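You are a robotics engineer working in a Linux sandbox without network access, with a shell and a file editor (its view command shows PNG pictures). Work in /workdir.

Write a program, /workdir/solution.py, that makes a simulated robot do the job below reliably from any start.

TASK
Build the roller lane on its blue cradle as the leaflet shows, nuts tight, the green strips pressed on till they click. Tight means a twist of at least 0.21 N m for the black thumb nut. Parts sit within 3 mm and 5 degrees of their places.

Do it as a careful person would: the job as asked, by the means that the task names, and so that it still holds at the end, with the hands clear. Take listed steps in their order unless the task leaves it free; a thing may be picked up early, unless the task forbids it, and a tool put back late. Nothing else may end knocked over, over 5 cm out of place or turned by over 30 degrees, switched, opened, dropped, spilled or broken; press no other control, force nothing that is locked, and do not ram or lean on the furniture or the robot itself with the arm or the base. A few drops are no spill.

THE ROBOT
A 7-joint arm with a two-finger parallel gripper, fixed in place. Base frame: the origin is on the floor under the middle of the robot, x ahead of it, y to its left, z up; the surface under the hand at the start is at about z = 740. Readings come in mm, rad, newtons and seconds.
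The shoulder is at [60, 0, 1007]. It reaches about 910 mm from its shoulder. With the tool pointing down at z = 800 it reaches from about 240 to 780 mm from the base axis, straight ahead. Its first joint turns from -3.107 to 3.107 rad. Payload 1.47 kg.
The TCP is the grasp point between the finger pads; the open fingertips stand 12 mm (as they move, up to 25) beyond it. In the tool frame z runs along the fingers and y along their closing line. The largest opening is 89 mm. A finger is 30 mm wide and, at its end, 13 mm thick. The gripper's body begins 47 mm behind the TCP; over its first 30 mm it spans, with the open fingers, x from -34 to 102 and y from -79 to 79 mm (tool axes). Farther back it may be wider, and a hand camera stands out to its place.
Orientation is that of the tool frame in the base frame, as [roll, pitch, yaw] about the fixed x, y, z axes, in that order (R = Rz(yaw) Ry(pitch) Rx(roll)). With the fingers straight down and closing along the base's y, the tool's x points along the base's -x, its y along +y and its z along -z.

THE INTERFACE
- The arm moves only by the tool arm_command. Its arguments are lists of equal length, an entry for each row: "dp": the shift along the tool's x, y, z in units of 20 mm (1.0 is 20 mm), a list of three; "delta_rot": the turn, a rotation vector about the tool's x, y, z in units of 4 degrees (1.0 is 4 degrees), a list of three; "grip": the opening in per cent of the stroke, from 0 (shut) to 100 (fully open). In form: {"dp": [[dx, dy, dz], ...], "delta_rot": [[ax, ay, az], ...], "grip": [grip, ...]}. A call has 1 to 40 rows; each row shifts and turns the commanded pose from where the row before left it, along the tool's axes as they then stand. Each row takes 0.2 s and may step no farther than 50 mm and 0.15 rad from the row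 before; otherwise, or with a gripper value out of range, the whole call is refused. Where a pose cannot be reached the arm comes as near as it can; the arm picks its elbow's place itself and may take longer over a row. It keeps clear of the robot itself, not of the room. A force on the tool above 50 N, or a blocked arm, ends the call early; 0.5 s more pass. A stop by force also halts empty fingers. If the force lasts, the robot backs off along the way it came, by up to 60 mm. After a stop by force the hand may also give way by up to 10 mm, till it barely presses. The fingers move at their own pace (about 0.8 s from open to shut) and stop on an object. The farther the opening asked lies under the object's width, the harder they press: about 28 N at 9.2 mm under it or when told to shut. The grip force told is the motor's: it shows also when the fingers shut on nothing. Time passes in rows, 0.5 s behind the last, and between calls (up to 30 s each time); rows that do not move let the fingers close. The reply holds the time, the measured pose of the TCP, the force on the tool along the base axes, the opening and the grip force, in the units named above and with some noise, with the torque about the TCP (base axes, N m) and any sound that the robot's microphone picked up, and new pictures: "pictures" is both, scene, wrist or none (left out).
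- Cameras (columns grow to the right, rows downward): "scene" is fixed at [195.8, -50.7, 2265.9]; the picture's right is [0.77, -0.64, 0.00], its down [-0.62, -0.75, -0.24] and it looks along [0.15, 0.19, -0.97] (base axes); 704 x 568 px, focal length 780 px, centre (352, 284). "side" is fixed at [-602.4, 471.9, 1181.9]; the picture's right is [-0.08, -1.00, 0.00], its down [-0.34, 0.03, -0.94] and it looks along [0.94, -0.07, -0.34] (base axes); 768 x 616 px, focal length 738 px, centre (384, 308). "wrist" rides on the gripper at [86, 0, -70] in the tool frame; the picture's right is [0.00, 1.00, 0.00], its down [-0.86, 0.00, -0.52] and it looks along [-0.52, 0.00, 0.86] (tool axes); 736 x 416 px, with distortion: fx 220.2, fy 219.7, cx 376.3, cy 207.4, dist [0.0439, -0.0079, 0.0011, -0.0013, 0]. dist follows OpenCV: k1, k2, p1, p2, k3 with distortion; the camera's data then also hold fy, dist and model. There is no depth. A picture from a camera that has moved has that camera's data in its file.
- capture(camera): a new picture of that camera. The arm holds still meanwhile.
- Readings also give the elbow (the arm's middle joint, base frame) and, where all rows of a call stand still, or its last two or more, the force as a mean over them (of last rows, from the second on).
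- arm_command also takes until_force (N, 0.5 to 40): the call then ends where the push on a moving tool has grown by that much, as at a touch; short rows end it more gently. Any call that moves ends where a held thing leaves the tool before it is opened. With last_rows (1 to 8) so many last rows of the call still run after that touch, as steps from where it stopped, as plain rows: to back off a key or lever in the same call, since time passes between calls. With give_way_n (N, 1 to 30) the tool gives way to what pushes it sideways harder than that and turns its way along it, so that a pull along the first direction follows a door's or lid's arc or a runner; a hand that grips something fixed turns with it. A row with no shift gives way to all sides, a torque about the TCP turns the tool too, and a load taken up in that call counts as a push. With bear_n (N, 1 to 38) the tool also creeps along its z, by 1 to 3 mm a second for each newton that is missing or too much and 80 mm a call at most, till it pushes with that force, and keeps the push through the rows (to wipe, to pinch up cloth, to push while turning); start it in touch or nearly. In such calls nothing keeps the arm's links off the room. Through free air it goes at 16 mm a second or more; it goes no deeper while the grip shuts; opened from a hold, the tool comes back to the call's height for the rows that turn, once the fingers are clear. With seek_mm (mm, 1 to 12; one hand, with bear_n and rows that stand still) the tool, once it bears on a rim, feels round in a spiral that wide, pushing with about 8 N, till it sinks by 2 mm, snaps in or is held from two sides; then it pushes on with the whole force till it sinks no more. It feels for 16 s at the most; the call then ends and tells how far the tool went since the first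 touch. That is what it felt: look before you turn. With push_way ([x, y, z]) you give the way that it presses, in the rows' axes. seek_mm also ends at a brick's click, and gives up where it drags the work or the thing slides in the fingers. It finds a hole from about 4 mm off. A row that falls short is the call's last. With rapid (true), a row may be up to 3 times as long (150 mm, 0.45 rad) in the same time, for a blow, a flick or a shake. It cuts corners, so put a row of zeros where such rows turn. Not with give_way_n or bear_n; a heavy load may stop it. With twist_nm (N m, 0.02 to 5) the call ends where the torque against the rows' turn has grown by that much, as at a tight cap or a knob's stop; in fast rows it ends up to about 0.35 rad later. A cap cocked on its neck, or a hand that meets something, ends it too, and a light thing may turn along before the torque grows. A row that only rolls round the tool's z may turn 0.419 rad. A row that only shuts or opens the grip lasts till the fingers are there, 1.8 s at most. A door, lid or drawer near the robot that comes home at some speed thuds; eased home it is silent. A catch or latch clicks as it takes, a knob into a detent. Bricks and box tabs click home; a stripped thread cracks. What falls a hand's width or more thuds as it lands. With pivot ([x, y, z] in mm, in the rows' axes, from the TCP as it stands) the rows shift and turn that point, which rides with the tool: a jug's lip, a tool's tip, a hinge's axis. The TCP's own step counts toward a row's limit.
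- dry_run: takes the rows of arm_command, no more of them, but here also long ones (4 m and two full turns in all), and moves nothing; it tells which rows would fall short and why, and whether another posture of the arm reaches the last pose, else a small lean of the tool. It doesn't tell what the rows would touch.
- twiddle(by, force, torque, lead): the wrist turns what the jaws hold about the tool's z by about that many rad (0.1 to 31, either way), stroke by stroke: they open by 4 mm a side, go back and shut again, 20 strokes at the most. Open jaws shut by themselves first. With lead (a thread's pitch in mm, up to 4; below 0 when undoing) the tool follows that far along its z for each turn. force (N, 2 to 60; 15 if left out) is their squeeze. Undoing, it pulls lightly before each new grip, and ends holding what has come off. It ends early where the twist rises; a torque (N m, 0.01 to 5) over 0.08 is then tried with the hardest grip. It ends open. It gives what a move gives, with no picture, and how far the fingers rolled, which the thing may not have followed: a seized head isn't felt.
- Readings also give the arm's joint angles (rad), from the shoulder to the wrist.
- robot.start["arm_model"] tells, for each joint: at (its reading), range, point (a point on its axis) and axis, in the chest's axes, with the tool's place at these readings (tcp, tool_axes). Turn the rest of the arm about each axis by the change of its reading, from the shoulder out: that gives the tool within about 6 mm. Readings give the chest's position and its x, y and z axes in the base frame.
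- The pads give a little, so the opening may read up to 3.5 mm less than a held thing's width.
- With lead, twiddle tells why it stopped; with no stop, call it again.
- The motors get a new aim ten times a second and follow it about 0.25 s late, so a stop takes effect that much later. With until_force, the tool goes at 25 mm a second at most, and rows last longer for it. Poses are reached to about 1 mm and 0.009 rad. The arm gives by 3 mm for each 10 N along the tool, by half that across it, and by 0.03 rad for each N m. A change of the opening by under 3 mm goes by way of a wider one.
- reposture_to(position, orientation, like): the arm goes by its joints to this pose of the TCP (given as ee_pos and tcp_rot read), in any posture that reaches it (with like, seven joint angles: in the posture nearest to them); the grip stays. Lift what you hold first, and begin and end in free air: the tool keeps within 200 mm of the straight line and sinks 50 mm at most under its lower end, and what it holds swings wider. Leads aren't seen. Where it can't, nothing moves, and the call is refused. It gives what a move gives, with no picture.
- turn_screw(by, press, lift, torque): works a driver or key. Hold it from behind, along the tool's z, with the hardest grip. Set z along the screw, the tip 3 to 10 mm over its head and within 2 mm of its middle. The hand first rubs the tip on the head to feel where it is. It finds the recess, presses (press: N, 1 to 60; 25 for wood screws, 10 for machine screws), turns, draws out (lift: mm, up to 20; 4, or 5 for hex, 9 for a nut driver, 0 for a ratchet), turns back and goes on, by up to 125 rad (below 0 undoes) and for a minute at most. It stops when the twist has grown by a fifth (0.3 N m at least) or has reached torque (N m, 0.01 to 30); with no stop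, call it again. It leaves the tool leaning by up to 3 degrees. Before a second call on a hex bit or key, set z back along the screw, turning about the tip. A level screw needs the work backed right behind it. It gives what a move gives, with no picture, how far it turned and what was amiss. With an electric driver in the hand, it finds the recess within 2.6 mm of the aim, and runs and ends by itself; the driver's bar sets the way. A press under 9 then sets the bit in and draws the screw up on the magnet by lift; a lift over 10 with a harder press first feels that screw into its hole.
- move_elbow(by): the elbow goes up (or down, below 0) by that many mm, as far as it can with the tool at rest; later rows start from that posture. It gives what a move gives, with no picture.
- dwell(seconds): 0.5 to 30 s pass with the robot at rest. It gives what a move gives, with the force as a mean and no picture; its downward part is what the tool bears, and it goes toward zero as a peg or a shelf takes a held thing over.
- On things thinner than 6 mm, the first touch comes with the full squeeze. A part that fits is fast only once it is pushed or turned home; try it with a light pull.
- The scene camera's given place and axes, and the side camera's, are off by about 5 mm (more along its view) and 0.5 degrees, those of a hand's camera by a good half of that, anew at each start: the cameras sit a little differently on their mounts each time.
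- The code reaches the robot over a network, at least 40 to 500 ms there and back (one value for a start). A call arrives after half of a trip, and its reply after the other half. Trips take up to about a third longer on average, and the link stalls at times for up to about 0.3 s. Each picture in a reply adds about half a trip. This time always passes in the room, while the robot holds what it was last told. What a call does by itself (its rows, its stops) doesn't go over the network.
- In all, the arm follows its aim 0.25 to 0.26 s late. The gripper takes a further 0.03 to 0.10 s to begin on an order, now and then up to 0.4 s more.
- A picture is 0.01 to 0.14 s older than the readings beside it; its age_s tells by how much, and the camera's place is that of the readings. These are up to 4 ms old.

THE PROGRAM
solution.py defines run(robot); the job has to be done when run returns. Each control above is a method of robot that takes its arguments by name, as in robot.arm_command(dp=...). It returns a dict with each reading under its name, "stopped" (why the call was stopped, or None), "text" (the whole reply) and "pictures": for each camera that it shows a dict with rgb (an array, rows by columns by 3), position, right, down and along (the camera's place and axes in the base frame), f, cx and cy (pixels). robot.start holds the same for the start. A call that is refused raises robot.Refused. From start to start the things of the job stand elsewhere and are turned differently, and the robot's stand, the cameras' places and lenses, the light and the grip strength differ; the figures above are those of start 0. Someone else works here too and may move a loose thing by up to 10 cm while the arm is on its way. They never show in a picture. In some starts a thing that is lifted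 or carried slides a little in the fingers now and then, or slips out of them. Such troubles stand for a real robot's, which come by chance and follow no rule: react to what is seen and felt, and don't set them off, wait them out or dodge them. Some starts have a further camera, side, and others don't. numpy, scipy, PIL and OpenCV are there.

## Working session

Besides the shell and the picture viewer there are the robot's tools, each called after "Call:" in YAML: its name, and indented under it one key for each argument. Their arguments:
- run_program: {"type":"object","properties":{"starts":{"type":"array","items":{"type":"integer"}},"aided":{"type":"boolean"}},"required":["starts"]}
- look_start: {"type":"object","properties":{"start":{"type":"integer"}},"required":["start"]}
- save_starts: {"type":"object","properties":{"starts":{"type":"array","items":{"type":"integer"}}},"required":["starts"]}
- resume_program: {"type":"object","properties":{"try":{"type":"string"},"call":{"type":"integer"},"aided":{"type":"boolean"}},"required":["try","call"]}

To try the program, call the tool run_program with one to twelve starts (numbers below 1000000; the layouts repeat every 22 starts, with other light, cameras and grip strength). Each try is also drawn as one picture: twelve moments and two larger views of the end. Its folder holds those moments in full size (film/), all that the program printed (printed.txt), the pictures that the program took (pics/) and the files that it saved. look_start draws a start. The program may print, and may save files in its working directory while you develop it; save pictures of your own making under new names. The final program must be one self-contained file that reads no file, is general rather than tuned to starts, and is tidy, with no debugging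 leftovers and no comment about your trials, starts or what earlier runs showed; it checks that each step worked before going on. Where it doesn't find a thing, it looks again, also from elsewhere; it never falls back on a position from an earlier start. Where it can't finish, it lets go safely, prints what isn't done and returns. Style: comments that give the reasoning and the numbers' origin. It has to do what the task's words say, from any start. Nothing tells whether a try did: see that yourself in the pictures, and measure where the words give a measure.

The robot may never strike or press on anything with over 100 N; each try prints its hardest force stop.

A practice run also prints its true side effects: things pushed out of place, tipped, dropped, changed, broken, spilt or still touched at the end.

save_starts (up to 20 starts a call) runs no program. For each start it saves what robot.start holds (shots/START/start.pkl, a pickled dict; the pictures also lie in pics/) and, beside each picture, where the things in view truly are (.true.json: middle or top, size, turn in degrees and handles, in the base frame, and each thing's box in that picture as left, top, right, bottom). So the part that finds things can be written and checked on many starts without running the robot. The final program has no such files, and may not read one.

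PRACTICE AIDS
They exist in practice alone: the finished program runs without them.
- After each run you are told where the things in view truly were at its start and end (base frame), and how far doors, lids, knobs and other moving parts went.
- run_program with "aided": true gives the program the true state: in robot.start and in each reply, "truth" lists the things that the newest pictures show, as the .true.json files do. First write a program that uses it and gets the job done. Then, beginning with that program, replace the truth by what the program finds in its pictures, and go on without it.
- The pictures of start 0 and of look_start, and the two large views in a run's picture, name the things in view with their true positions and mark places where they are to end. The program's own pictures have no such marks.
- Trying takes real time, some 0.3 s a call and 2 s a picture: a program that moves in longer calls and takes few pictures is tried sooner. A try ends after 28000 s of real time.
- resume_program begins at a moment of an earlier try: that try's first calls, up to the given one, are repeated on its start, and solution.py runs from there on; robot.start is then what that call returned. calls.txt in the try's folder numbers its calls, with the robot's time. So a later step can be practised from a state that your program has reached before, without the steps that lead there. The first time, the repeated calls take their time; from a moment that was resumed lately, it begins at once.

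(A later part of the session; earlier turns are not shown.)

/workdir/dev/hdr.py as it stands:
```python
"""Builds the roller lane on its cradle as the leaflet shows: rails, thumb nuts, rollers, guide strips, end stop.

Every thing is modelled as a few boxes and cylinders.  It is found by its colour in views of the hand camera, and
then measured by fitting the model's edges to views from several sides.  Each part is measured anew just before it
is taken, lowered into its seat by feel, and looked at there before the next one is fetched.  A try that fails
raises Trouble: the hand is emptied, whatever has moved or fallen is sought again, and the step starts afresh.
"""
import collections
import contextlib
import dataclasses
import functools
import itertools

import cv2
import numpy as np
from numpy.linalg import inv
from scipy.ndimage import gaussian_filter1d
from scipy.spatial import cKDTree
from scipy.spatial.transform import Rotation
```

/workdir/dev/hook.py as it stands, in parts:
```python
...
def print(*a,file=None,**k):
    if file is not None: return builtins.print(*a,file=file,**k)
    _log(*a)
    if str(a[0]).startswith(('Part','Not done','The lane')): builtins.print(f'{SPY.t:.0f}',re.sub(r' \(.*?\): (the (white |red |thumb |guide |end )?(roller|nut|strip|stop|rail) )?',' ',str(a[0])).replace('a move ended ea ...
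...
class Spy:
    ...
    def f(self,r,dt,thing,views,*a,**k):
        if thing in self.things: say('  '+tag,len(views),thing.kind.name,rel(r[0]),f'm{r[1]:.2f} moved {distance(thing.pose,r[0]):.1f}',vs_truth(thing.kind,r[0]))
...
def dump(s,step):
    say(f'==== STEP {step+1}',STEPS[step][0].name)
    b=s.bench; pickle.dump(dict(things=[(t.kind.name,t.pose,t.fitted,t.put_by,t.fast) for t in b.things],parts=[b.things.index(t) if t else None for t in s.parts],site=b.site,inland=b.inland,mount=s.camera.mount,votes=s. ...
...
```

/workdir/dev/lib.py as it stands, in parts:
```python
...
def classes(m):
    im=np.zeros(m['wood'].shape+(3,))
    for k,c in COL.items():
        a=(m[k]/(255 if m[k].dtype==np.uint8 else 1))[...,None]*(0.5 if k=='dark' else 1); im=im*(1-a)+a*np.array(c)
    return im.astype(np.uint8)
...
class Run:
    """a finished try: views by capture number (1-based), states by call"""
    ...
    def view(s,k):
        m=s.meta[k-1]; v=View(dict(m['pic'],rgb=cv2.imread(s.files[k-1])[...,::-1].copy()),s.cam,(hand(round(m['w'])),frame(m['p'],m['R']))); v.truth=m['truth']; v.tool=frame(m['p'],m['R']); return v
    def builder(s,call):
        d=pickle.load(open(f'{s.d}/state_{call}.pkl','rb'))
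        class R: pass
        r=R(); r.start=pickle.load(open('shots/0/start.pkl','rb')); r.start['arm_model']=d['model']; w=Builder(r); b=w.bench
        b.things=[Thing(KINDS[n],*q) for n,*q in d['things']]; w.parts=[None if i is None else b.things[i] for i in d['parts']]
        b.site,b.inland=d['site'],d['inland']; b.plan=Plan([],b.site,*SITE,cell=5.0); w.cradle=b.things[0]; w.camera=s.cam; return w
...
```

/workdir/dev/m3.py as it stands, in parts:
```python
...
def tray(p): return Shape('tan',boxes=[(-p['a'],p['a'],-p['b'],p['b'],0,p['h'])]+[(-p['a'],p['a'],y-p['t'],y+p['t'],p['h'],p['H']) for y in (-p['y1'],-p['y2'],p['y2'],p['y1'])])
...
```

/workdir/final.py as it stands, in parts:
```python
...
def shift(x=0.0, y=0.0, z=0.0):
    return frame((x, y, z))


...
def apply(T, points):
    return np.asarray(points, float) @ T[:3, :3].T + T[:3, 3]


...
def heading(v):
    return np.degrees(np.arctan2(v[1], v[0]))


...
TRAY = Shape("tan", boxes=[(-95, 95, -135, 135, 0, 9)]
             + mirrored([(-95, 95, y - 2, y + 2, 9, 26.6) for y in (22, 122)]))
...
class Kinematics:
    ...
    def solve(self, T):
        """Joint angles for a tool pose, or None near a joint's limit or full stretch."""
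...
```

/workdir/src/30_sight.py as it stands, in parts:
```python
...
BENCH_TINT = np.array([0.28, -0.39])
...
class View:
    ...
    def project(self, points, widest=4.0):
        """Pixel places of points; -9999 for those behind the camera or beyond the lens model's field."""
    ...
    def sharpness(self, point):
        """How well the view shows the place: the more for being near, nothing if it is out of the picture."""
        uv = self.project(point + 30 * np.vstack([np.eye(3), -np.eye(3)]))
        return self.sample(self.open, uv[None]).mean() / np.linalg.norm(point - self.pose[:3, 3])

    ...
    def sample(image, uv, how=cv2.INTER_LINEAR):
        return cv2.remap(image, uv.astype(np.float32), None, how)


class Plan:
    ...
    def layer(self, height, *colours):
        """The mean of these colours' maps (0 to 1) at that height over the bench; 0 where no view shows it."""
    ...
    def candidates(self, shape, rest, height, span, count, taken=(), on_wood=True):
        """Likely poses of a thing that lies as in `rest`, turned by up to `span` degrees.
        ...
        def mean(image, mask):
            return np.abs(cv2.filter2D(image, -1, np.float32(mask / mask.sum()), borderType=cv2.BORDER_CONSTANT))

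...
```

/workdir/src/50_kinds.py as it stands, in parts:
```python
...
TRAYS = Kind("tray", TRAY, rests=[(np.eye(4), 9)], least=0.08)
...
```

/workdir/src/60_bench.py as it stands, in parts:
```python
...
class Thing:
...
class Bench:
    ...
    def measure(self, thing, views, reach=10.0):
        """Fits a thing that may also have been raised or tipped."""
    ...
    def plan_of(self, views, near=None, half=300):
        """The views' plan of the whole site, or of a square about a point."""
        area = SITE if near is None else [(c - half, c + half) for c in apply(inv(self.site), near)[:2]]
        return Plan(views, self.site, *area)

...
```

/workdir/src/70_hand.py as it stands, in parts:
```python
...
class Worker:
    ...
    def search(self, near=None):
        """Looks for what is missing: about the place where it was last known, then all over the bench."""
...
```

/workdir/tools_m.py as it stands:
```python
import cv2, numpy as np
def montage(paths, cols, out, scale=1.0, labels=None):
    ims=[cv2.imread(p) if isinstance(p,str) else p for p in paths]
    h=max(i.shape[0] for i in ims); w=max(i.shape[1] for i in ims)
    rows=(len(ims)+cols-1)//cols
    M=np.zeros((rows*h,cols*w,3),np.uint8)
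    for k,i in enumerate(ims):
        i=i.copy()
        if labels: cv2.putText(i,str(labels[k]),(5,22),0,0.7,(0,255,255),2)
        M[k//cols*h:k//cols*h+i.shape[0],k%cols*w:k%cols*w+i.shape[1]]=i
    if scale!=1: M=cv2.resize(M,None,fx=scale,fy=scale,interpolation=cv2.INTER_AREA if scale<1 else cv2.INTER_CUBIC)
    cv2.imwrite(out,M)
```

```bash
cd /workdir; d=runs/030_start247; sed -n 1,110p $d/log.txt | cut -c1-210
```

```text
51 #27 p12 discover 11 False 25s missing {'tray': 1}
       cradle [-3.6 -1.5 -0.1] y0.0 p0.1 r-0.0
       rail [ 19.  268.    0.1] y2.5 p-0.1 r0.4
       rail [  2.  165.4   0.1] y2.0 p-0.0 r0.5
       leaflet [-66.1 328.1   6.1] y1.5 p-0.1 r60.6
       guide strip [407.3  35.1   0.4] y93.5 p0.2 r-6.2
       guide strip [352.9 150.3   0.4] y96.0 p-0.1 r-4.8
       end stop [267.3 232.8   9. ] y79.5 p0.0 r0.0
       holder [267.3 232.8   9. ] y79.5 p0.0 r0.0
       red roller [-244.6  -95.5   11.1] y-4.0 p-0.0 r0.0
       red roller [-192.3  117.5   11.3] y90.3 p0.0 r0.0
       white roller [-423.2    8.7   18.1] y172.2 p-8.2 r0.1
       white roller [-268.6  241.8   14.2] y156.6 p-3.2 r0.0
       white roller [-409.2  155.7   19. ] y23.3 p10.5 r0.4
       white roller [-394.9  -95.8   11.7] y143.0 p0.1 r0.0
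       white roller [-229.6  134.7   23.1] y89.9 p0.1 r0.0
       white roller [-230.1   -8.2   22.6] y90.0 p-0.2 r0.0
       thumb nut [492.3  37.   -0.4] y0.0 p-0.0 r0.0
       thumb nut [456.6 169.6  -0.3] y0.0 p-0.0 r0.0
       thumb nut [233.3 -62.3  -0.2] y0.1 p-0.0 r-0.0
       thumb nut [237.8   6.9  -0.3] y-0.0 p-0.0 r0.0
51 #27 p12 SEARCH None
93 #40 p18 discover 6 False 3s missing {'tray': 1}
93 #40 p18 mount [-0.3  0.2  6. ] [-0.09, -0.15, -0.11] [0.41, -0.57]
93 #40 p18 ==== STEP 1 rail
93 #40 p18 PICK red roller [-192.3  117.5   11.3] y90.3 p0.0 r0.0
107 #48 p21   measure 3 red roller [-192.   117.7   11.1] y89.8 p0.0 r0.0 m0.81 moved 0.5 
107 #48 p21   plan red roller [-47.    0.   17.5] dir [-0.0, -0.0, -1.0] 29 cost 4.1 roll 19 0.5s
113 #52 p22   follow 1 red roller [-191.9  117.6   11.1] y90.8 p0.0 r0.0 m0.93 moved 0.1 
113 #52 p22   measure 4 red roller [-192.   117.7   11.1] y90.6 p0.0 r0.0 m0.89 moved 0.1 
116 #54 p22   feel empty stopped [-192.1   70.4   51. ] y90.6 p-0.1 r-0.1
Part 1 (rail): the hand met something on its way down.
124 #61 p25   follow 3 cradle [-3.4 -1.5  0. ] y-0.0 p0.0 r0.0 m0.68 moved 0.3 
124 #61 p25 ==== STEP 1 rail
124 #61 p25 PICK red roller [-192.   117.7   11.1] y90.6 p0.0 r0.0
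136 #69 p28   measure 3 red roller [-191.8  117.8   11.1] y89.8 p-0.0 r0.0 m0.89 moved 0.2 
136 #69 p28   plan red roller [-37.   -8.5  17.5] dir [-0.0, -0.0, -1.0] 42 cost 5.2 roll 4 1.1s
142 #73 p29   follow 1 red roller [-192.   118.3   11.1] y90.6 p-0.0 r0.0 m0.86 moved 0.6 
142 #73 p29   measure 4 red roller [-192.2  118.    11.3] y90.4 p0.0 r0.0 m0.85 moved 0.4 
147 #78 p29   feel empty stopped [-184.1   81.9   49.5] y103.2 p0.1 r-0.2
Part 1 (rail): the hand met something on its way down.
155 #85 p32   follow 3 cradle [-3.5 -1.6  0.3] y-0.0 p-0.0 r0.0 m0.68 moved 0.2 
155 #85 p32 ==== STEP 1 rail
155 #85 p32 PICK red roller [-192.2  118.    11.3] y90.4 p0.0 r0.0
168 #93 p35   measure 3 red roller [-192.6  117.6   11.2] y90.3 p0.1 r0.0 m0.78 moved 0.6 
168 #93 p35   plan red roller [-45.8 -10.6  17.5] dir [-0.0, -0.0, -1.0] 42 cost 5.6 roll 4 0.6s
173 #97 p36   follow 1 red roller [-191.7  117.5   11.1] y90.6 p0.1 r0.0 m0.93 moved 0.8 
173 #97 p36   measure 4 red roller [-191.9  117.6   10.9] y90.0 p0.0 r0.0 m0.92 moved 0.7 
180 #102 p36   feel empty stopped [-182.    72.1   33. ] y103.2 p-0.0 r0.2
Part 1 (rail): the hand met something on its way down.
190 #110 p39   follow 3 cradle [-3.4 -1.5  0. ] y-0.1 p-0.1 r0.0 m0.69 moved 0.3 
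190 #110 p39 SEARCH None
210 #123 p45 discover 6 False 3s missing {'tray': 1}
210 #123 p45 ==== STEP 1 rail
210 #123 p45 PICK red roller [-191.9  117.6   10.9] y90.0 p0.0 r0.0
226 #131 p48   measure 3 red roller [-192.4  117.7   11.3] y90.4 p0.0 r0.0 m0.78 moved 0.6 
226 #131 p48   plan red roller [-47.    0.   17.5] dir [-0.0, -0.0, -1.0] 29 cost 7.1 roll 18 1.3s
233 #135 p49   follow 1 red roller [-192.   117.5   11.3] y90.5 p0.0 r0.0 m0.98 moved 0.5 
233 #135 p49   measure 4 red roller [-192.   117.6   10.9] y90.4 p0.0 r0.0 m0.93 moved 0.5 
236 #138 p49   feel empty stopped [-191.3   70.7   51. ] y90.5 p0.0 r-0.1
Part 1 (rail): the hand met something on its way down.
244 #145 p52   follow 3 cradle [-3.5 -1.7  0.1] y-0.0 p0.0 r0.1 m0.67 moved 0.2 
244 #145 p52 ==== STEP 1 rail
244 #145 p52   plan red roller None 2.8s
244 #145 p52 PICK red roller [-192.   117.6   10.9] y90.4 p0.0 r0.0
258 #153 p55   measure 3 red roller [-192.5  117.9   11.2] y89.8 p0.0 r0.0 m0.78 moved 0.6 
258 #153 p55   plan red roller [-37.   -8.5  17.5] dir [-0.0, -0.0, -1.0] 42 cost 8.3 roll 4 2.8s
267 #157 p56   follow 1 red roller [-192.1  118.5   11.2] y90.5 p0.0 r0.0 m0.96 moved 0.8 
267 #157 p56   measure 4 red roller [-192.4  118.    11.2] y89.9 p0.0 r0.0 m0.87 moved 0.1 
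272 #162 p56   feel empty stopped [-183.8   80.7   50.1] y103.1 p-0.1 r0.1
Part 1 (rail): the hand met something on its way down.
282 #169 p59   follow 3 cradle [-3.5 -1.5  0.1] y-0.0 p-0.0 r0.1 m0.67 moved 0.2 
282 #169 p59 SEARCH None
301 #182 p65 discover 6 False 3s missing {'tray': 1}
301 #182 p65 ==== STEP 1 rail
301 #182 p65   plan red roller None 2.4s
301 #182 p65 PICK red roller [-192.4  118.    11.2] y89.9 p0.0 r0.0
316 #190 p68   measure 3 red roller [-192.5  117.8   11.2] y90.2 p0.0 r0.0 m0.77 moved 0.2 
316 #190 p68   plan red roller [-45.8 -10.6  17.5] dir [-0.0, -0.0, -1.0] 42 cost 8.6 roll 4 2.4s
324 #194 p69   follow 1 red roller [-192.   117.7   11.2] y90.5 p0.0 r0.0 m0.97 moved 0.6 
324 #194 p69   measure 4 red roller [-192.2  117.6   11. ] y89.9 p0.0 r0.0 m0.91 moved 0.4 
329 #198 p69   feel empty stopped [-182.    72.3   33. ] y102.7 p-0.1 r0.1
Part 1 (rail): the hand met something on its way down.
337 #206 p72   follow 3 cradle [-3.6 -1.6  0.1] y-0.0 p-0.0 r0.0 m0.67 moved 0.1 
337 #206 p72 ==== STEP 1 rail
337 #206 p72   plan red roller None 2.5s
337 #206 p72 PICK red roller [-192.2  117.6   11. ] y89.9 p0.0 r0.0
349 #214 p75   measure 3 red roller [-192.4  117.8   11.2] y89.9 p0.0 r0.0 m0.74 moved 0.2 
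349 #214 p75   plan red roller [-47.    0.   17.5] dir [-0.0, -0.0, -1.0] 29 cost 10.1 roll 19 3.7s
357 #218 p76   follow 1 red roller [-192.2  117.5   11.1] y90.4 p0.0 r0.0 m0.99 moved 0.3 
357 #218 p76   measure 4 red roller [-192.2  117.5   11.2] y90.3 p0.0 r0.0 m0.90 moved 0.3 
362 #223 p76   feel empty stopped [-192.7   70.3   50.9] y90.1 p0.0 r0.1
Part 1 (rail): the hand met something on its way down.
371 #230 p79   follow 3 cradle [-3.5 -1.6  0.2] y-0.0 p0.0 r0.0 m0.68 moved 0.1 
371 #230 p79 ==== STEP 1 rail
371 #230 p79   plan red roller None 2.4s
371 #230 p79 PICK red roller [-192.2  117.5   11.2] y90.3 p0.0 r0.0
382 #238 p82   measure 3 red roller [-192.1  117.7   11. ] y89.3 p0.0 r0.0 m0.86 moved 0.3 
382 #238 p82   plan red roller [ 0.  -0.  17.5] dir [-0.0, 0.0, -1.0] 26 cost 8.1 roll 17 3.0s
390 #242 p83   follow 1 red roller [-192.1  118.    11. ] y90.3 p0.0 r0.0 m0.53 moved 0.2 
390 #242 p83   measure 4 red roller [-192.   117.6   11.1] y90.0 p-0.0 r0.0 m0.75 moved 0.2 
394 #244 p83   feel empty stopped [-191.9  117.8   34.1] y89.7 p0.0 r-0.1
Part 1 (rail): the hand met something on its way down.
402 #252 p86   follow 3 cradle [-3.4 -1.5  0. ] y-0.1 p-0.1 r0.1 m0.68 moved 0.2 
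402 #252 p86 ==== STEP 1 rail
402 #252 p86   plan red roller None 2.3s
402 #252 p86 PICK red roller [-192.   117.6   11.1] y90.0 p-0.0 r0.0
414 #260 p89   measure 3 red roller [-192.3  117.9   11.2] y90.2 p0.0 r0.0 m0.84 moved 0.5 
414 #260 p89   plan red roller [-37.   -8.5  17.5] dir [-0.0, -0.0, -1.0] 42 cost 11.1 roll 4 4.6s
424 #264 p90   follow 1 red roller [-191.9  118.4   11.2] y90.4 p0.0 r0.0 m0.95 moved 0.6 
```

View /workdir/runs/030_start247/film.png

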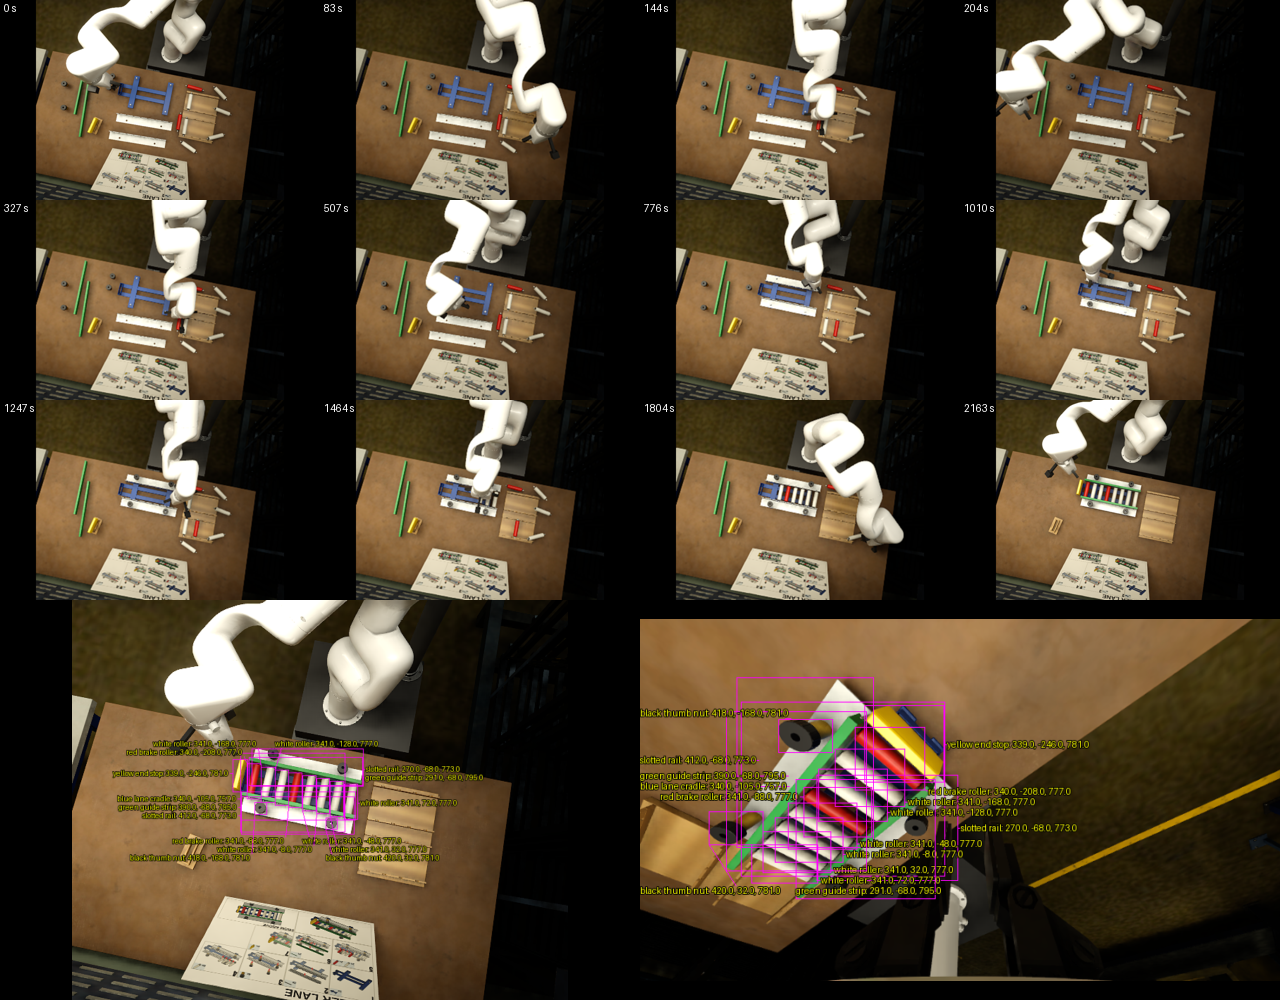

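```bash
cd /workdir && export OMP_NUM_THREADS=1 OPENBLAS_NUM_THREADS=1 && grep -c "" runs/0*/log.txt >/dev/null; grep -H "missing.*tray" runs/02[3-9]*/log.txt runs/030*/log.txt | cut -d: -f1 | uniq -c; cat > tmp/t2.py <<'EOF'
exec(open('dev/lib.py').read())
r=Run('030_start247'); w=r.builder(40); b=w.bench
V=[r.view(k) for k in range(2,13)]
plan=b.plan_of(V)
wood,tan=plan.layer(9,'wood','tan')
C=plan.candidates(TRAY,np.eye(4),9,180,3)
print([(round(s,2),(inv(b.site)@T)[:3,3],heading((inv(b.site)@T)[:3,0])) for s,T in C])
for s,T in C:
    P,a=b.measure(Thing(TRAYS,T),V); print((inv(b.site)@P)[:3,3],a)
im=np.vstack([np.uint8(255*wood),np.uint8(255*tan)])[::-1]
k=max(range(len(V)),key=lambda k:V[k].sharpness(apply(b.site,(-320,60,9))))
v=V[k]
out=np.vstack([np.hstack([v.rgb[...,::-1],classes(v.maps)]),cv2.resize(cv2.cvtColor(np.hstack([np.uint8(255*wood),np.uint8(255*tan)]),cv2.COLOR_GRAY2BGR),(1472,420))])
cv2.imwrite('tmp/a.png',out)
EOF
python3 tmp/t2.py
```

```text
      1 runs/026_start235/log.txt
      2 runs/026_start236/log.txt
      3 runs/026_start237/log.txt
      3 runs/027_start239/log.txt
     13 runs/030_start247/log.txt
      1 runs/030_start248/log.txt
      2 runs/030_start249/log.txt
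      2 runs/030_start251/log.txt
      1 runs/030_start255/log.txt
[(np.float64(0.24), array([-273.,   66.,    0.]), np.float64(2.7878072390102195e-18)), (np.float64(0.24), array([ 474., -141.,    0.]), np.float64(87.0))]
[-288.47   63.56    0.09] 0.045866003892576494
[ 477.77 -136.55   -0.46] 0.0050618804087555385
```

View /workdir/tmp/a.png

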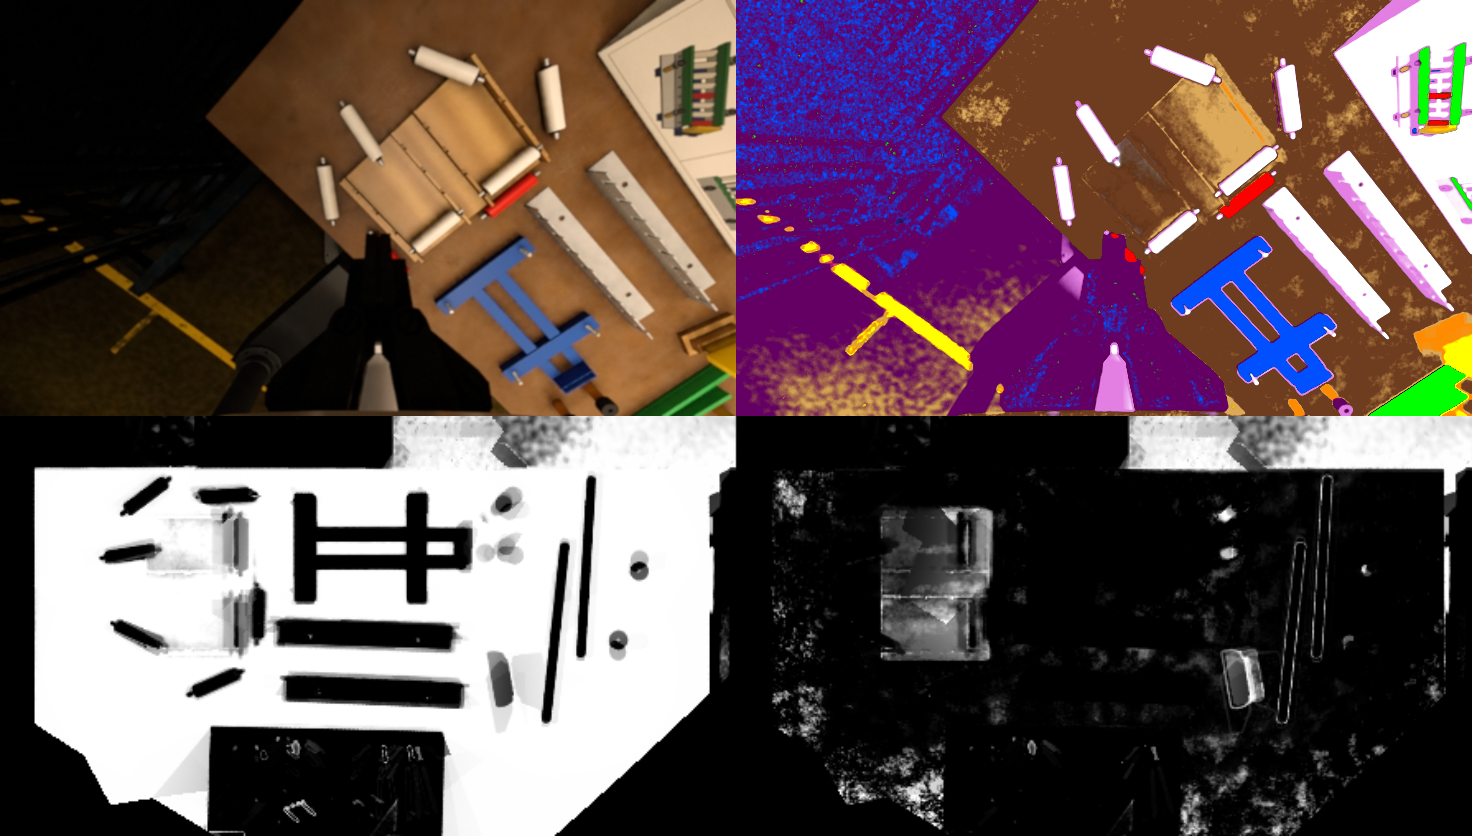

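```bash
cd /workdir && export OMP_NUM_THREADS=1 OPENBLAS_NUM_THREADS=1 && cat > tmp/t3.py <<'EOF'
exec(open('dev/lib.py').read())
import re
rows=[]
for d in sorted(glob.glob('runs/02[367]*')+glob.glob('runs/030*')):
    r=Run(d[5:]); call=min(int(f.split('_')[-1][:-4]) for f in glob.glob(d+'/state_*.pkl')); w=r.builder(call); b=w.bench
    L=open(d+'/log.txt').read(); n=int(re.search(r' p(\d+) discover',L)[1]); nv=int(re.search(r'discover (\d+)',L)[1])
    tr=[t for t in b.things if t.kind is TRAYS]
    T=tr[0].pose if tr else b.site@shift(-305,63.5,0)
    V=[r.view(k) for k in range(n-nv+1,n+1)]
    ins,out=[],[]
    g=np.stack(np.meshgrid(np.arange(-130,131,6.),np.arange(-170,171,6.)),-1).reshape(-1,2)
    inside=(np.abs(g)<(85,125)).all(1); ring=(np.abs(g)>(108,148)).any(1)
    P=apply(T,np.c_[g,np.where(inside,9,0)])
    for v in V:
        rgb=cv2.GaussianBlur(v.rgb.astype(np.float32),(0,0),0.6)+5
        a,bb,lev=np.log(rgb[...,0]/rgb[...,1]),np.log(rgb[...,2]/rgb[...,1]),rgb.mean(2); c=r.cam.tint-BENCH_TINT; a,bb=a-c[0],bb-c[1]
        bench=(np.abs(a-BENCH_TINT[0])<0.06)&(np.abs(bb-BENCH_TINT[1])<0.08); l0=np.median(lev[bench])
        F=np.dstack([a,bb,np.log(lev/l0)]); uv=v.project(P)[None]
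        ok=(v.sample(v.open,uv)[0]>250)&(v.sample(v.maps['wood'],uv)[0]>128); f=v.sample(F,uv)[0]
        if v.sharpness(T[:3,3])>0.45:
            ins.append(f[ok&inside]); out.append(f[ok&ring])
    ins,out=np.vstack(ins),np.vstack(out); rows.append((ins,out))
    q=lambda x:np.percentile(x,[15,50,85]).round(2)
    print(d[-3:],(inv(b.site)@T)[:2,3].round(),'hue in',q(-(ins[:,0]+.72*ins[:,1])),'out',q(-(out[:,0]+.72*out[:,1])),'light in',q(ins[:,2]),'out',q(out[:,2]),flush=True)
pickle.dump(rows,open('tmp/tray.pkl','wb'))
I=np.vstack([i[::max(1,len(i)//1500)] for i,o in rows]); O=np.vstack([o[::max(1,len(o)//1500)] for i,o in rows])
S=(np.cov(I.T)+np.cov(O.T))/2; wv=np.linalg.solve(S,I.mean(0)-O.mean(0)); wv/=-wv[0]; print(wv,np.percentile(I@wv,[2,10,50,90]),np.percentile(O@wv,[10,50,90,98]))
EOF
python3 tmp/t3.py
```

```text
220 [-295.   64.] hue in [0.04 0.13 0.17] out [-0.03 -0.    0.02] light in [0.01 0.39 0.65] out [-0.21 -0.05  0.14]
221 [-294.   64.] hue in [0.02 0.08 0.13] out [-0.05 -0.02  0.  ] light in [-0.08  0.25  0.56] out [-0.42 -0.21  0.02]
222 [-295.   63.] hue in [0.03 0.11 0.15] out [-0.03 -0.    0.02] light in [0.07 0.31 0.55] out [-0.25 -0.05  0.08]
223 [-298.   63.] hue in [0.03 0.11 0.15] out [-0.02  0.    0.03] light in [0.05 0.39 0.58] out [-0.16 -0.03  0.1 ]
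224 [-295.   63.] hue in [0.04 0.1  0.14] out [-0.05 -0.01  0.01] light in [-0.02  0.28  0.71] out [-0.48 -0.09  0.11]
225 [-295.   62.] hue in [0.06 0.15 0.18] out [-0.03  0.    0.04] light in [-0.05  0.34  0.56] out [-0.35 -0.1   0.07]
226 [-283.   25.] hue in [0.   0.08 0.13] out [-0.04 -0.02  0.01] light in [-0.33  0.12  0.48] out [-0.48 -0.2   0.01]
227 [-268.   32.] hue in [0.01 0.09 0.13] out [-0.04 -0.01  0.01] light in [-0.18  0.33  0.69] out [-0.18 -0.08  0.11]
228 [-302.   62.] hue in [0.01 0.09 0.13] out [-0.04 -0.01  0.02] light in [-0.2   0.25  0.48] out [-0.33 -0.12  0.06]
229 [-293.   63.] hue in [0.03 0.13 0.17] out [-0.02  0.    0.03] light in [-0.01  0.36  0.5 ] out [-0.16 -0.    0.11]
230 [-296.   66.] hue in [0.02 0.09 0.12] out [-0.03 -0.    0.02] light in [-0.08  0.25  0.59] out [-0.22 -0.09  0.08]
231 [-297.   67.] hue in [0.04 0.12 0.15] out [-0.02 -0.    0.02] light in [0.07 0.4  0.62] out [-0.13 -0.01  0.19]
232 [-296.   64.] hue in [0.03 0.13 0.17] out [-0.02  0.01  0.03] light in [-0.02  0.35  0.57] out [-0.2  -0.04  0.13]
233 [-297.   57.] hue in [0.01 0.09 0.13] out [-0.04 -0.02  0.01] light in [-0.25  0.25  0.64] out [-0.28 -0.14  0.08]
234 [-277.   47.] hue in [0.02 0.09 0.12] out [-0.02 -0.    0.02] light in [-0.    0.34  0.55] out [-0.09  0.01  0.17]
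235 [-306.   69.] hue in [0.03 0.1  0.14] out [-0.04 -0.01  0.01] light in [-0.22  0.04  0.54] out [-0.7  -0.26 -0.06]
236 [-309.   87.] hue in [0.02 0.1  0.14] out [-0.05 -0.02  0.01] light in [-0.11  0.12  0.47] out [-0.52 -0.27 -0.07]
237 [-292.   68.] hue in [0.   0.07 0.12] out [-0.04 -0.01  0.01] light in [-0.41  0.08  0.4 ] out [-0.59 -0.27 -0.06]
238 [-296.   62.] hue in [0.02 0.1  0.14] out [-0.03 -0.    0.02] light in [-0.16  0.27  0.59] out [-0.28 -0.12  0.06]
239 [-289.   75.] hue in [0.   0.08 0.12] out [-0.04 -0.01  0.01] light in [-0.18  0.17  0.49] out [-0.41 -0.16  0.03]
240 [-298.   64.] hue in [0.03 0.1  0.14] out [-0.03 -0.    0.02] light in [0.16 0.38 0.59] out [-0.26 -0.03  0.15]
241 [-296.   63.] hue in [0.03 0.11 0.15] out [-0.05 -0.02  0.  ] light in [0.04 0.32 0.71] out [-0.35 -0.15  0.07]
242 [-293.   63.] hue in [0.03 0.11 0.15] out [-0.02  0.    0.03] light in [0.08 0.41 0.69] out [-0.18 -0.02  0.16]
243 [-294.   68.] hue in [0.02 0.11 0.14] out [-0.04 -0.01  0.01] light in [0.03 0.31 0.61] out [-0.29 -0.15  0.07]
244 [-294.   62.] hue in [0.04 0.1  0.14] out [-0.03 -0.    0.02] light in [-0.09  0.26  0.5 ] out [-0.32 -0.11  0.06]
245 [-299.   62.] hue in [0.04 0.13 0.16] out [-0.03 -0.    0.02] light in [0.24 0.48 0.67] out [-0.15  0.01  0.12]
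246 [-298.   61.] hue in [0.04 0.1  0.14] out [-0.06 -0.02  0.01] light in [-0.09  0.2   0.55] out [-0.62 -0.19 -0.01]
247 [-305.   64.] hue in [0.03 0.11 0.15] out [-0.04 -0.01  0.03] light in [-0.1   0.13  0.42] out [-0.59 -0.3  -0.08]
248 [-286.   23.] hue in [0.01 0.08 0.13] out [-0.04 -0.01  0.02] light in [-0.24  0.22  0.53] out [-0.38 -0.18  0.08]
249 [-275.   32.] hue in [-0.    0.05  0.11] out [-0.05 -0.02  0.  ] light in [-0.38  0.12  0.48] out [-0.49 -0.21 -0.05]
250 [-292.   61.] hue in [0.04 0.12 0.16] out [-0.02 -0.    0.03] light in [-0.26  0.33  0.56] out [-0.31 -0.09  0.12]
251 [-294.   61.] hue in [0.02 0.11 0.16] out [-0.04 -0.01  0.02] light in [-0.15  0.23  0.59] out [-0.44 -0.22 -0.01]
252 [-295.   65.] hue in [0.01 0.09 0.14] out [-0.04 -0.01  0.01] light in [-0.14  0.24  0.71] out [-0.32 -0.15  0.12]
253 [-297.   67.] hue in [0.03 0.07 0.11] out [-0.04 -0.01  0.01] light in [-0.17  0.19  0.47] out [-0.44 -0.14  0.04]
254 [-294.   65.] hue in [0.02 0.08 0.12] out [-0.04 -0.02  0.  ] light in [0.   0.27 0.55] out [-0.34 -0.1   0.08]
255 [-293.   67.] hue in [0.   0.05 0.11] out [-0.04 -0.01  0.01] light in [-0.35  0.09  0.54] out [-0.54 -0.19  0.  ]
[-1.   -0.65  0.11] [-0.12  0.01  0.09  0.15] [-0.1  -0.05 -0.    0.03]
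```

```bash
cd /workdir && for s in 252 253; do d=runs/030_start$s; echo == $s; grep -n -B12 -A22 "Part 4 .*met something" $d/log.txt | cut -c1-190; done
```

```text
== 252
91-405 #212 p56   feel True [-100.8  -78.1   26.6] y-89.9 p0.3 r0.4 F [0.3, 0.6, -3.0] M [0.01, 0.02, -0.02]
92-487 #250 p56   roll stopped [-100.7  -77.7   79.2] y90.6 p0.1 r0.0 [0.02, 0.03, -0.01]
93-      502.5 #253 twid n=0 {'by': 20, 'force': 15, 'torque': 0.31, 'lead': 1.25} p=[261.0, 180.4, 818.6] F=[-0.4, 0.0, -0.5] M=[-0.01, 0.03, 0.0] w=44.9 q3=0.35 q7=-0.48 ['fingers rolled: 
94-511 #260 p59   follow 3 cradle [ 0.4  0.8 -0.1] y0.2 p0.2 r-0.2 m0.81 moved 0.7 
95-511 #260 p59   measure 3 thumb nut [-99.8 -78.3  18.9] y-89.9 p-0.7 r-0.5 m0.85 moved 0.5 
96-511 #260 p59 ==== STEP 4 thumb nut
97-511 #260 p59 PICK thumb nut [287.6  41.7   1. ] y0.0 p0.1 r-0.0
98-524 #268 p62   measure 3 thumb nut [287.1  41.3   0.9] y-0.0 p0.1 r0.0 m0.93 moved 0.6 
99-527 #271 p63   follow 1 thumb nut [287.6  41.7   0.9] y-0.0 p0.1 r0.0 m1.00 moved 0.6 
100-527 #271 p63   measure 4 thumb nut [287.1  41.3   0.9] y-0.0 p0.1 r0.0 m0.95 moved 0.0 
101-537 #278 p63   feel False [287.1  42.2  21. ] y-120.2 p-0.1 r0.2 F [-0.6, -0.4, -0.4] M [-0.02, 0.02, 0.02]
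102-542 #281 p63   feel True [98.6 79.9 65.6] y-119.7 p-0.0 r0.3 F [0.6, 0.1, -0.7] M [0.05, 0.0, -0.01]
103:Part 4 (thumb nut): the hand met something on its way down.
104-547 #284 p63 SEARCH [418.6 -19.3 867.5]
105-555 #291 p66   follow 3 tray [-295.7   65.7   -0.3] y0.1 p-0.0 r-0.1 m0.66 moved 1.1 
106-555 #291 p66 discover 3 False 0s missing {'thumb nut': 1}
107-555 #291 p66   guesses thumb nut [(np.float64(0.51), '[261.7  70.3  10.2] y48.1 p-79.6 r-0.1'), (np.float64(0.08), '[-103.3   77.9   26.6] y0.0 p0.1 r-0.0'), (np.float64(0.08), '[-110.1 
108-566 #297 p69   guesses thumb nut [(np.float64(0.69), '[261.1  70.5  10.2] y47.4 p-79.6 r-0.1'), (np.float64(0.02), '[207.   30.2  27.2] y0.0 p0.1 r-0.0'), (np.float64(0.02), '[192.1   6.
109-566 #297 p69 discover 3 True 3s missing {}
110-       thumb nut [261.1  70.5  10.2] y47.4 p-79.6 r-0.1
111-577 #303 p72   follow 3 cradle [0.1 0.7 0.5] y0.2 p0.3 r-0.2 m0.66 moved 0.6 
112-577 #303 p72 ==== STEP 4 thumb nut
113-577 #303 p72   plan thumb nut None 2.6s
114-577 #303 p72 PICK thumb nut [313.8 -86.2   1.1] y0.0 p0.1 r-0.0
115-592 #311 p75   measure 3 thumb nut [312.9 -86.3   1. ] y0.0 p0.1 r-0.0 m0.88 moved 0.9 
116-592 #311 p75   follow 3 tray [-294.    68.2   -0.5] y0.7 p-0.0 r-0.3 m0.62 moved 3.1 
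117-595 #314 p76   follow 1 thumb nut [313.6 -86.1   1. ] y0.0 p0.1 r-0.0 m1.00 moved 0.7 
118-595 #314 p76   measure 4 thumb nut [313.  -86.3   1. ] y0.1 p0.1 r-0.0 m0.93 moved 0.1 
119-604 #319 p76   feel False [313.4 -86.8  21. ] y-150.0 p-0.2 r0.3 F [0.1, -0.4, -0.7] M [-0.01, 0.01, 0.01]
120-610 #322 p76   feel False [99.9 80.8 50.7] y-120.0 p-0.0 r0.2 F [0.4, 0.2, -0.7] M [-0.01, 0.01, 0.04]
121-610 #323 p77   slide [ 0.  0. -1.] 0 deg planned 
122-610 #323 p77   cradle match 0.44 share 0.29
123-619 #327 p77   feel True [99.4 80.5 26.9] y-120.0 p-0.0 r0.2 F [-0.2, 0.7, -0.5] M [-0.03, 0.0, 0.04]
124-703 #367 p77   roll stopped [98.9 80.  78.8] y83.8 p-0.0 r0.2 [0.08, -0.03, -0.07]
125-      748.7 #370 twid n=0 {'by': 20, 'force': 15, 'torque': 0.31, 'lead': 1.25} p=[418.0, -20.4, 817.9] F=[0.2, -0.2, 0.7] M=[0.03, -0.01, 0.03] w=45.0 q3=0.05 q7=-2.35 ['fingers rolled:
== 253
95-474 #248 p63 PICK thumb nut [241.8  53.6   0.8] y-0.0 p0.1 r0.0
96-483 #256 p66   measure 3 thumb nut [241.1  53.2   0.7] y-0.0 p0.1 r0.1 m0.83 moved 0.8 
97-485 #259 p67   follow 1 thumb nut [240.8  53.5   0.7] y0.0 p0.1 r0.1 m0.98 moved 0.4 
98-485 #259 p67   measure 4 thumb nut [241.1  53.2   0.7] y-0.0 p0.1 r0.1 m0.87 moved 0.1 
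99-494 #266 p67   feel False [240.2  53.   20.3] y-120.0 p0.0 r0.0 F [-0.3, 0.3, -0.5] M [-0.01, -0.01, -0.01]
100-498 #269 p67   feel False [98.4 78.6 49.8] y-120.0 p0.0 r0.0 F [0.0, 0.0, -0.1] M [0.02, 0.01, 0.0]
101-498 #270 p68   slide [ 0.  0. -1.] 1 deg planned 
102-498 #270 p68   cradle match 0.45 share 0.27
103-506 #275 p68   feel True [98.8 79.7 33.4] y-120.0 p-0.2 r0.1 F [-0.6, 0.1, -1.9] M [-0.01, -0.01, 0.0]
104-523 #276 p68   seek [102.8  75.4  25.5] y-120.7 p-0.5 r-0.3 None
105-525 #277 p68   feel True [102.8  75.4  25.5] y-120.8 p-0.5 r-0.3 F [0.3, 0.3, -0.6] M [-0.04, 0.01, -0.02]
106-535 #286 p68   feel empty stopped [98.1 80.1 95.1] y74.9 p0.0 r0.1
107:Part 4 (thumb nut): the hand met something on its way down.
108-542 #293 p71   follow 3 cradle [ 0.5 -1.2  0.5] y-1.4 p0.2 r0.0 m0.69 moved 2.8 
109-542 #293 p71 ==== STEP 4 thumb nut
110-542 #293 p71 PICK thumb nut [98.5 79.5 26.7] y-120.1 p-0.1 r0.2
111-550 #301 p74   measure 3 thumb nut [102.3  75.1  27. ] y-120.1 p-0.1 r0.1 m0.74 moved 5.8 
112-550 #301 p74   follow 3 tray [-297.2   66.4    0.2] y-0.3 p-0.2 r0.1 m0.65 moved 0.2 
113-553 #304 p75   follow 1 thumb nut [102.   74.9  26.9] y-120.1 p-0.1 r0.1 m0.64 moved 0.4 
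114-553 #304 p75   measure 4 thumb nut [102.2  75.2  27. ] y-120.1 p-0.0 r0.0 m0.70 moved 0.2 
115-561 #311 p75   feel True [102.9  75.3  27. ] y-120.0 p-0.2 r-0.1 F [-1.2, -1.7, -0.6] M [-0.06, -0.04, 0.0]
116-Part 4 (thumb nut): the thumb nut is held fast.
117-570 #319 p78   follow 3 cradle [ 0.8 -1.   0.4] y-1.4 p0.1 r-0.0 m0.73 moved 0.4 
118-570 #319 p78 ==== STEP 4 thumb nut
119-643 #354 p78   roll stopped [103.1  74.6  79. ] y66.6 p0.2 r-0.1 [-0.01, 0.06, -0.02]
120-      659.4 #357 twid n=0 {'by': 20, 'force': 15, 'torque': 0.31, 'lead': 1.25} p=[487.7, 241.2, 818.8] F=[0.3, 0.1, 0.2] M=[-0.02, 0.04, 0.01] w=44.7 q3=0.09 q7=-0.09 ['fingers rolled: 
121-666 #364 p81   follow 3 cradle [ 0.6 -1.5  0.4] y-1.4 p0.1 r-0.0 m0.71 moved 0.5 
122-666 #364 p81   measure 3 thumb nut [102.7  75.6  20. ] y-121.4 p-1.1 r-0.3 m0.81 moved 0.4 
123-666 #364 p81 ==== STEP 5 thumb nut
124-666 #364 p81 PICK thumb nut [273.5 -93.8   0.7] y-0.0 p-0.0 r0.0
125-675 #372 p84   measure 3 thumb nut [273.2 -93.8   0.8] y-0.0 p0.1 r0.1 m0.88 moved 0.4 
126-678 #375 p85   follow 1 thumb nut [272.9 -93.8   0.7] y-0.0 p0.1 r0.1 m1.00 moved 0.3 
127-678 #375 p85   measure 4 thumb nut [273.1 -93.7   0.8] y-0.0 p0.1 r0.1 m0.93 moved 0.1 
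128-684 #379 p85   feel False [272.9 -93.6  20.8] y-149.9 p-0.2 r-0.1 F [-0.6, -0.4, -0.8] M [-0.01, -0.02, 0.0]
129-687 #382 p86   slide [ 0.   0.  -0.5] 0 deg planned 
```

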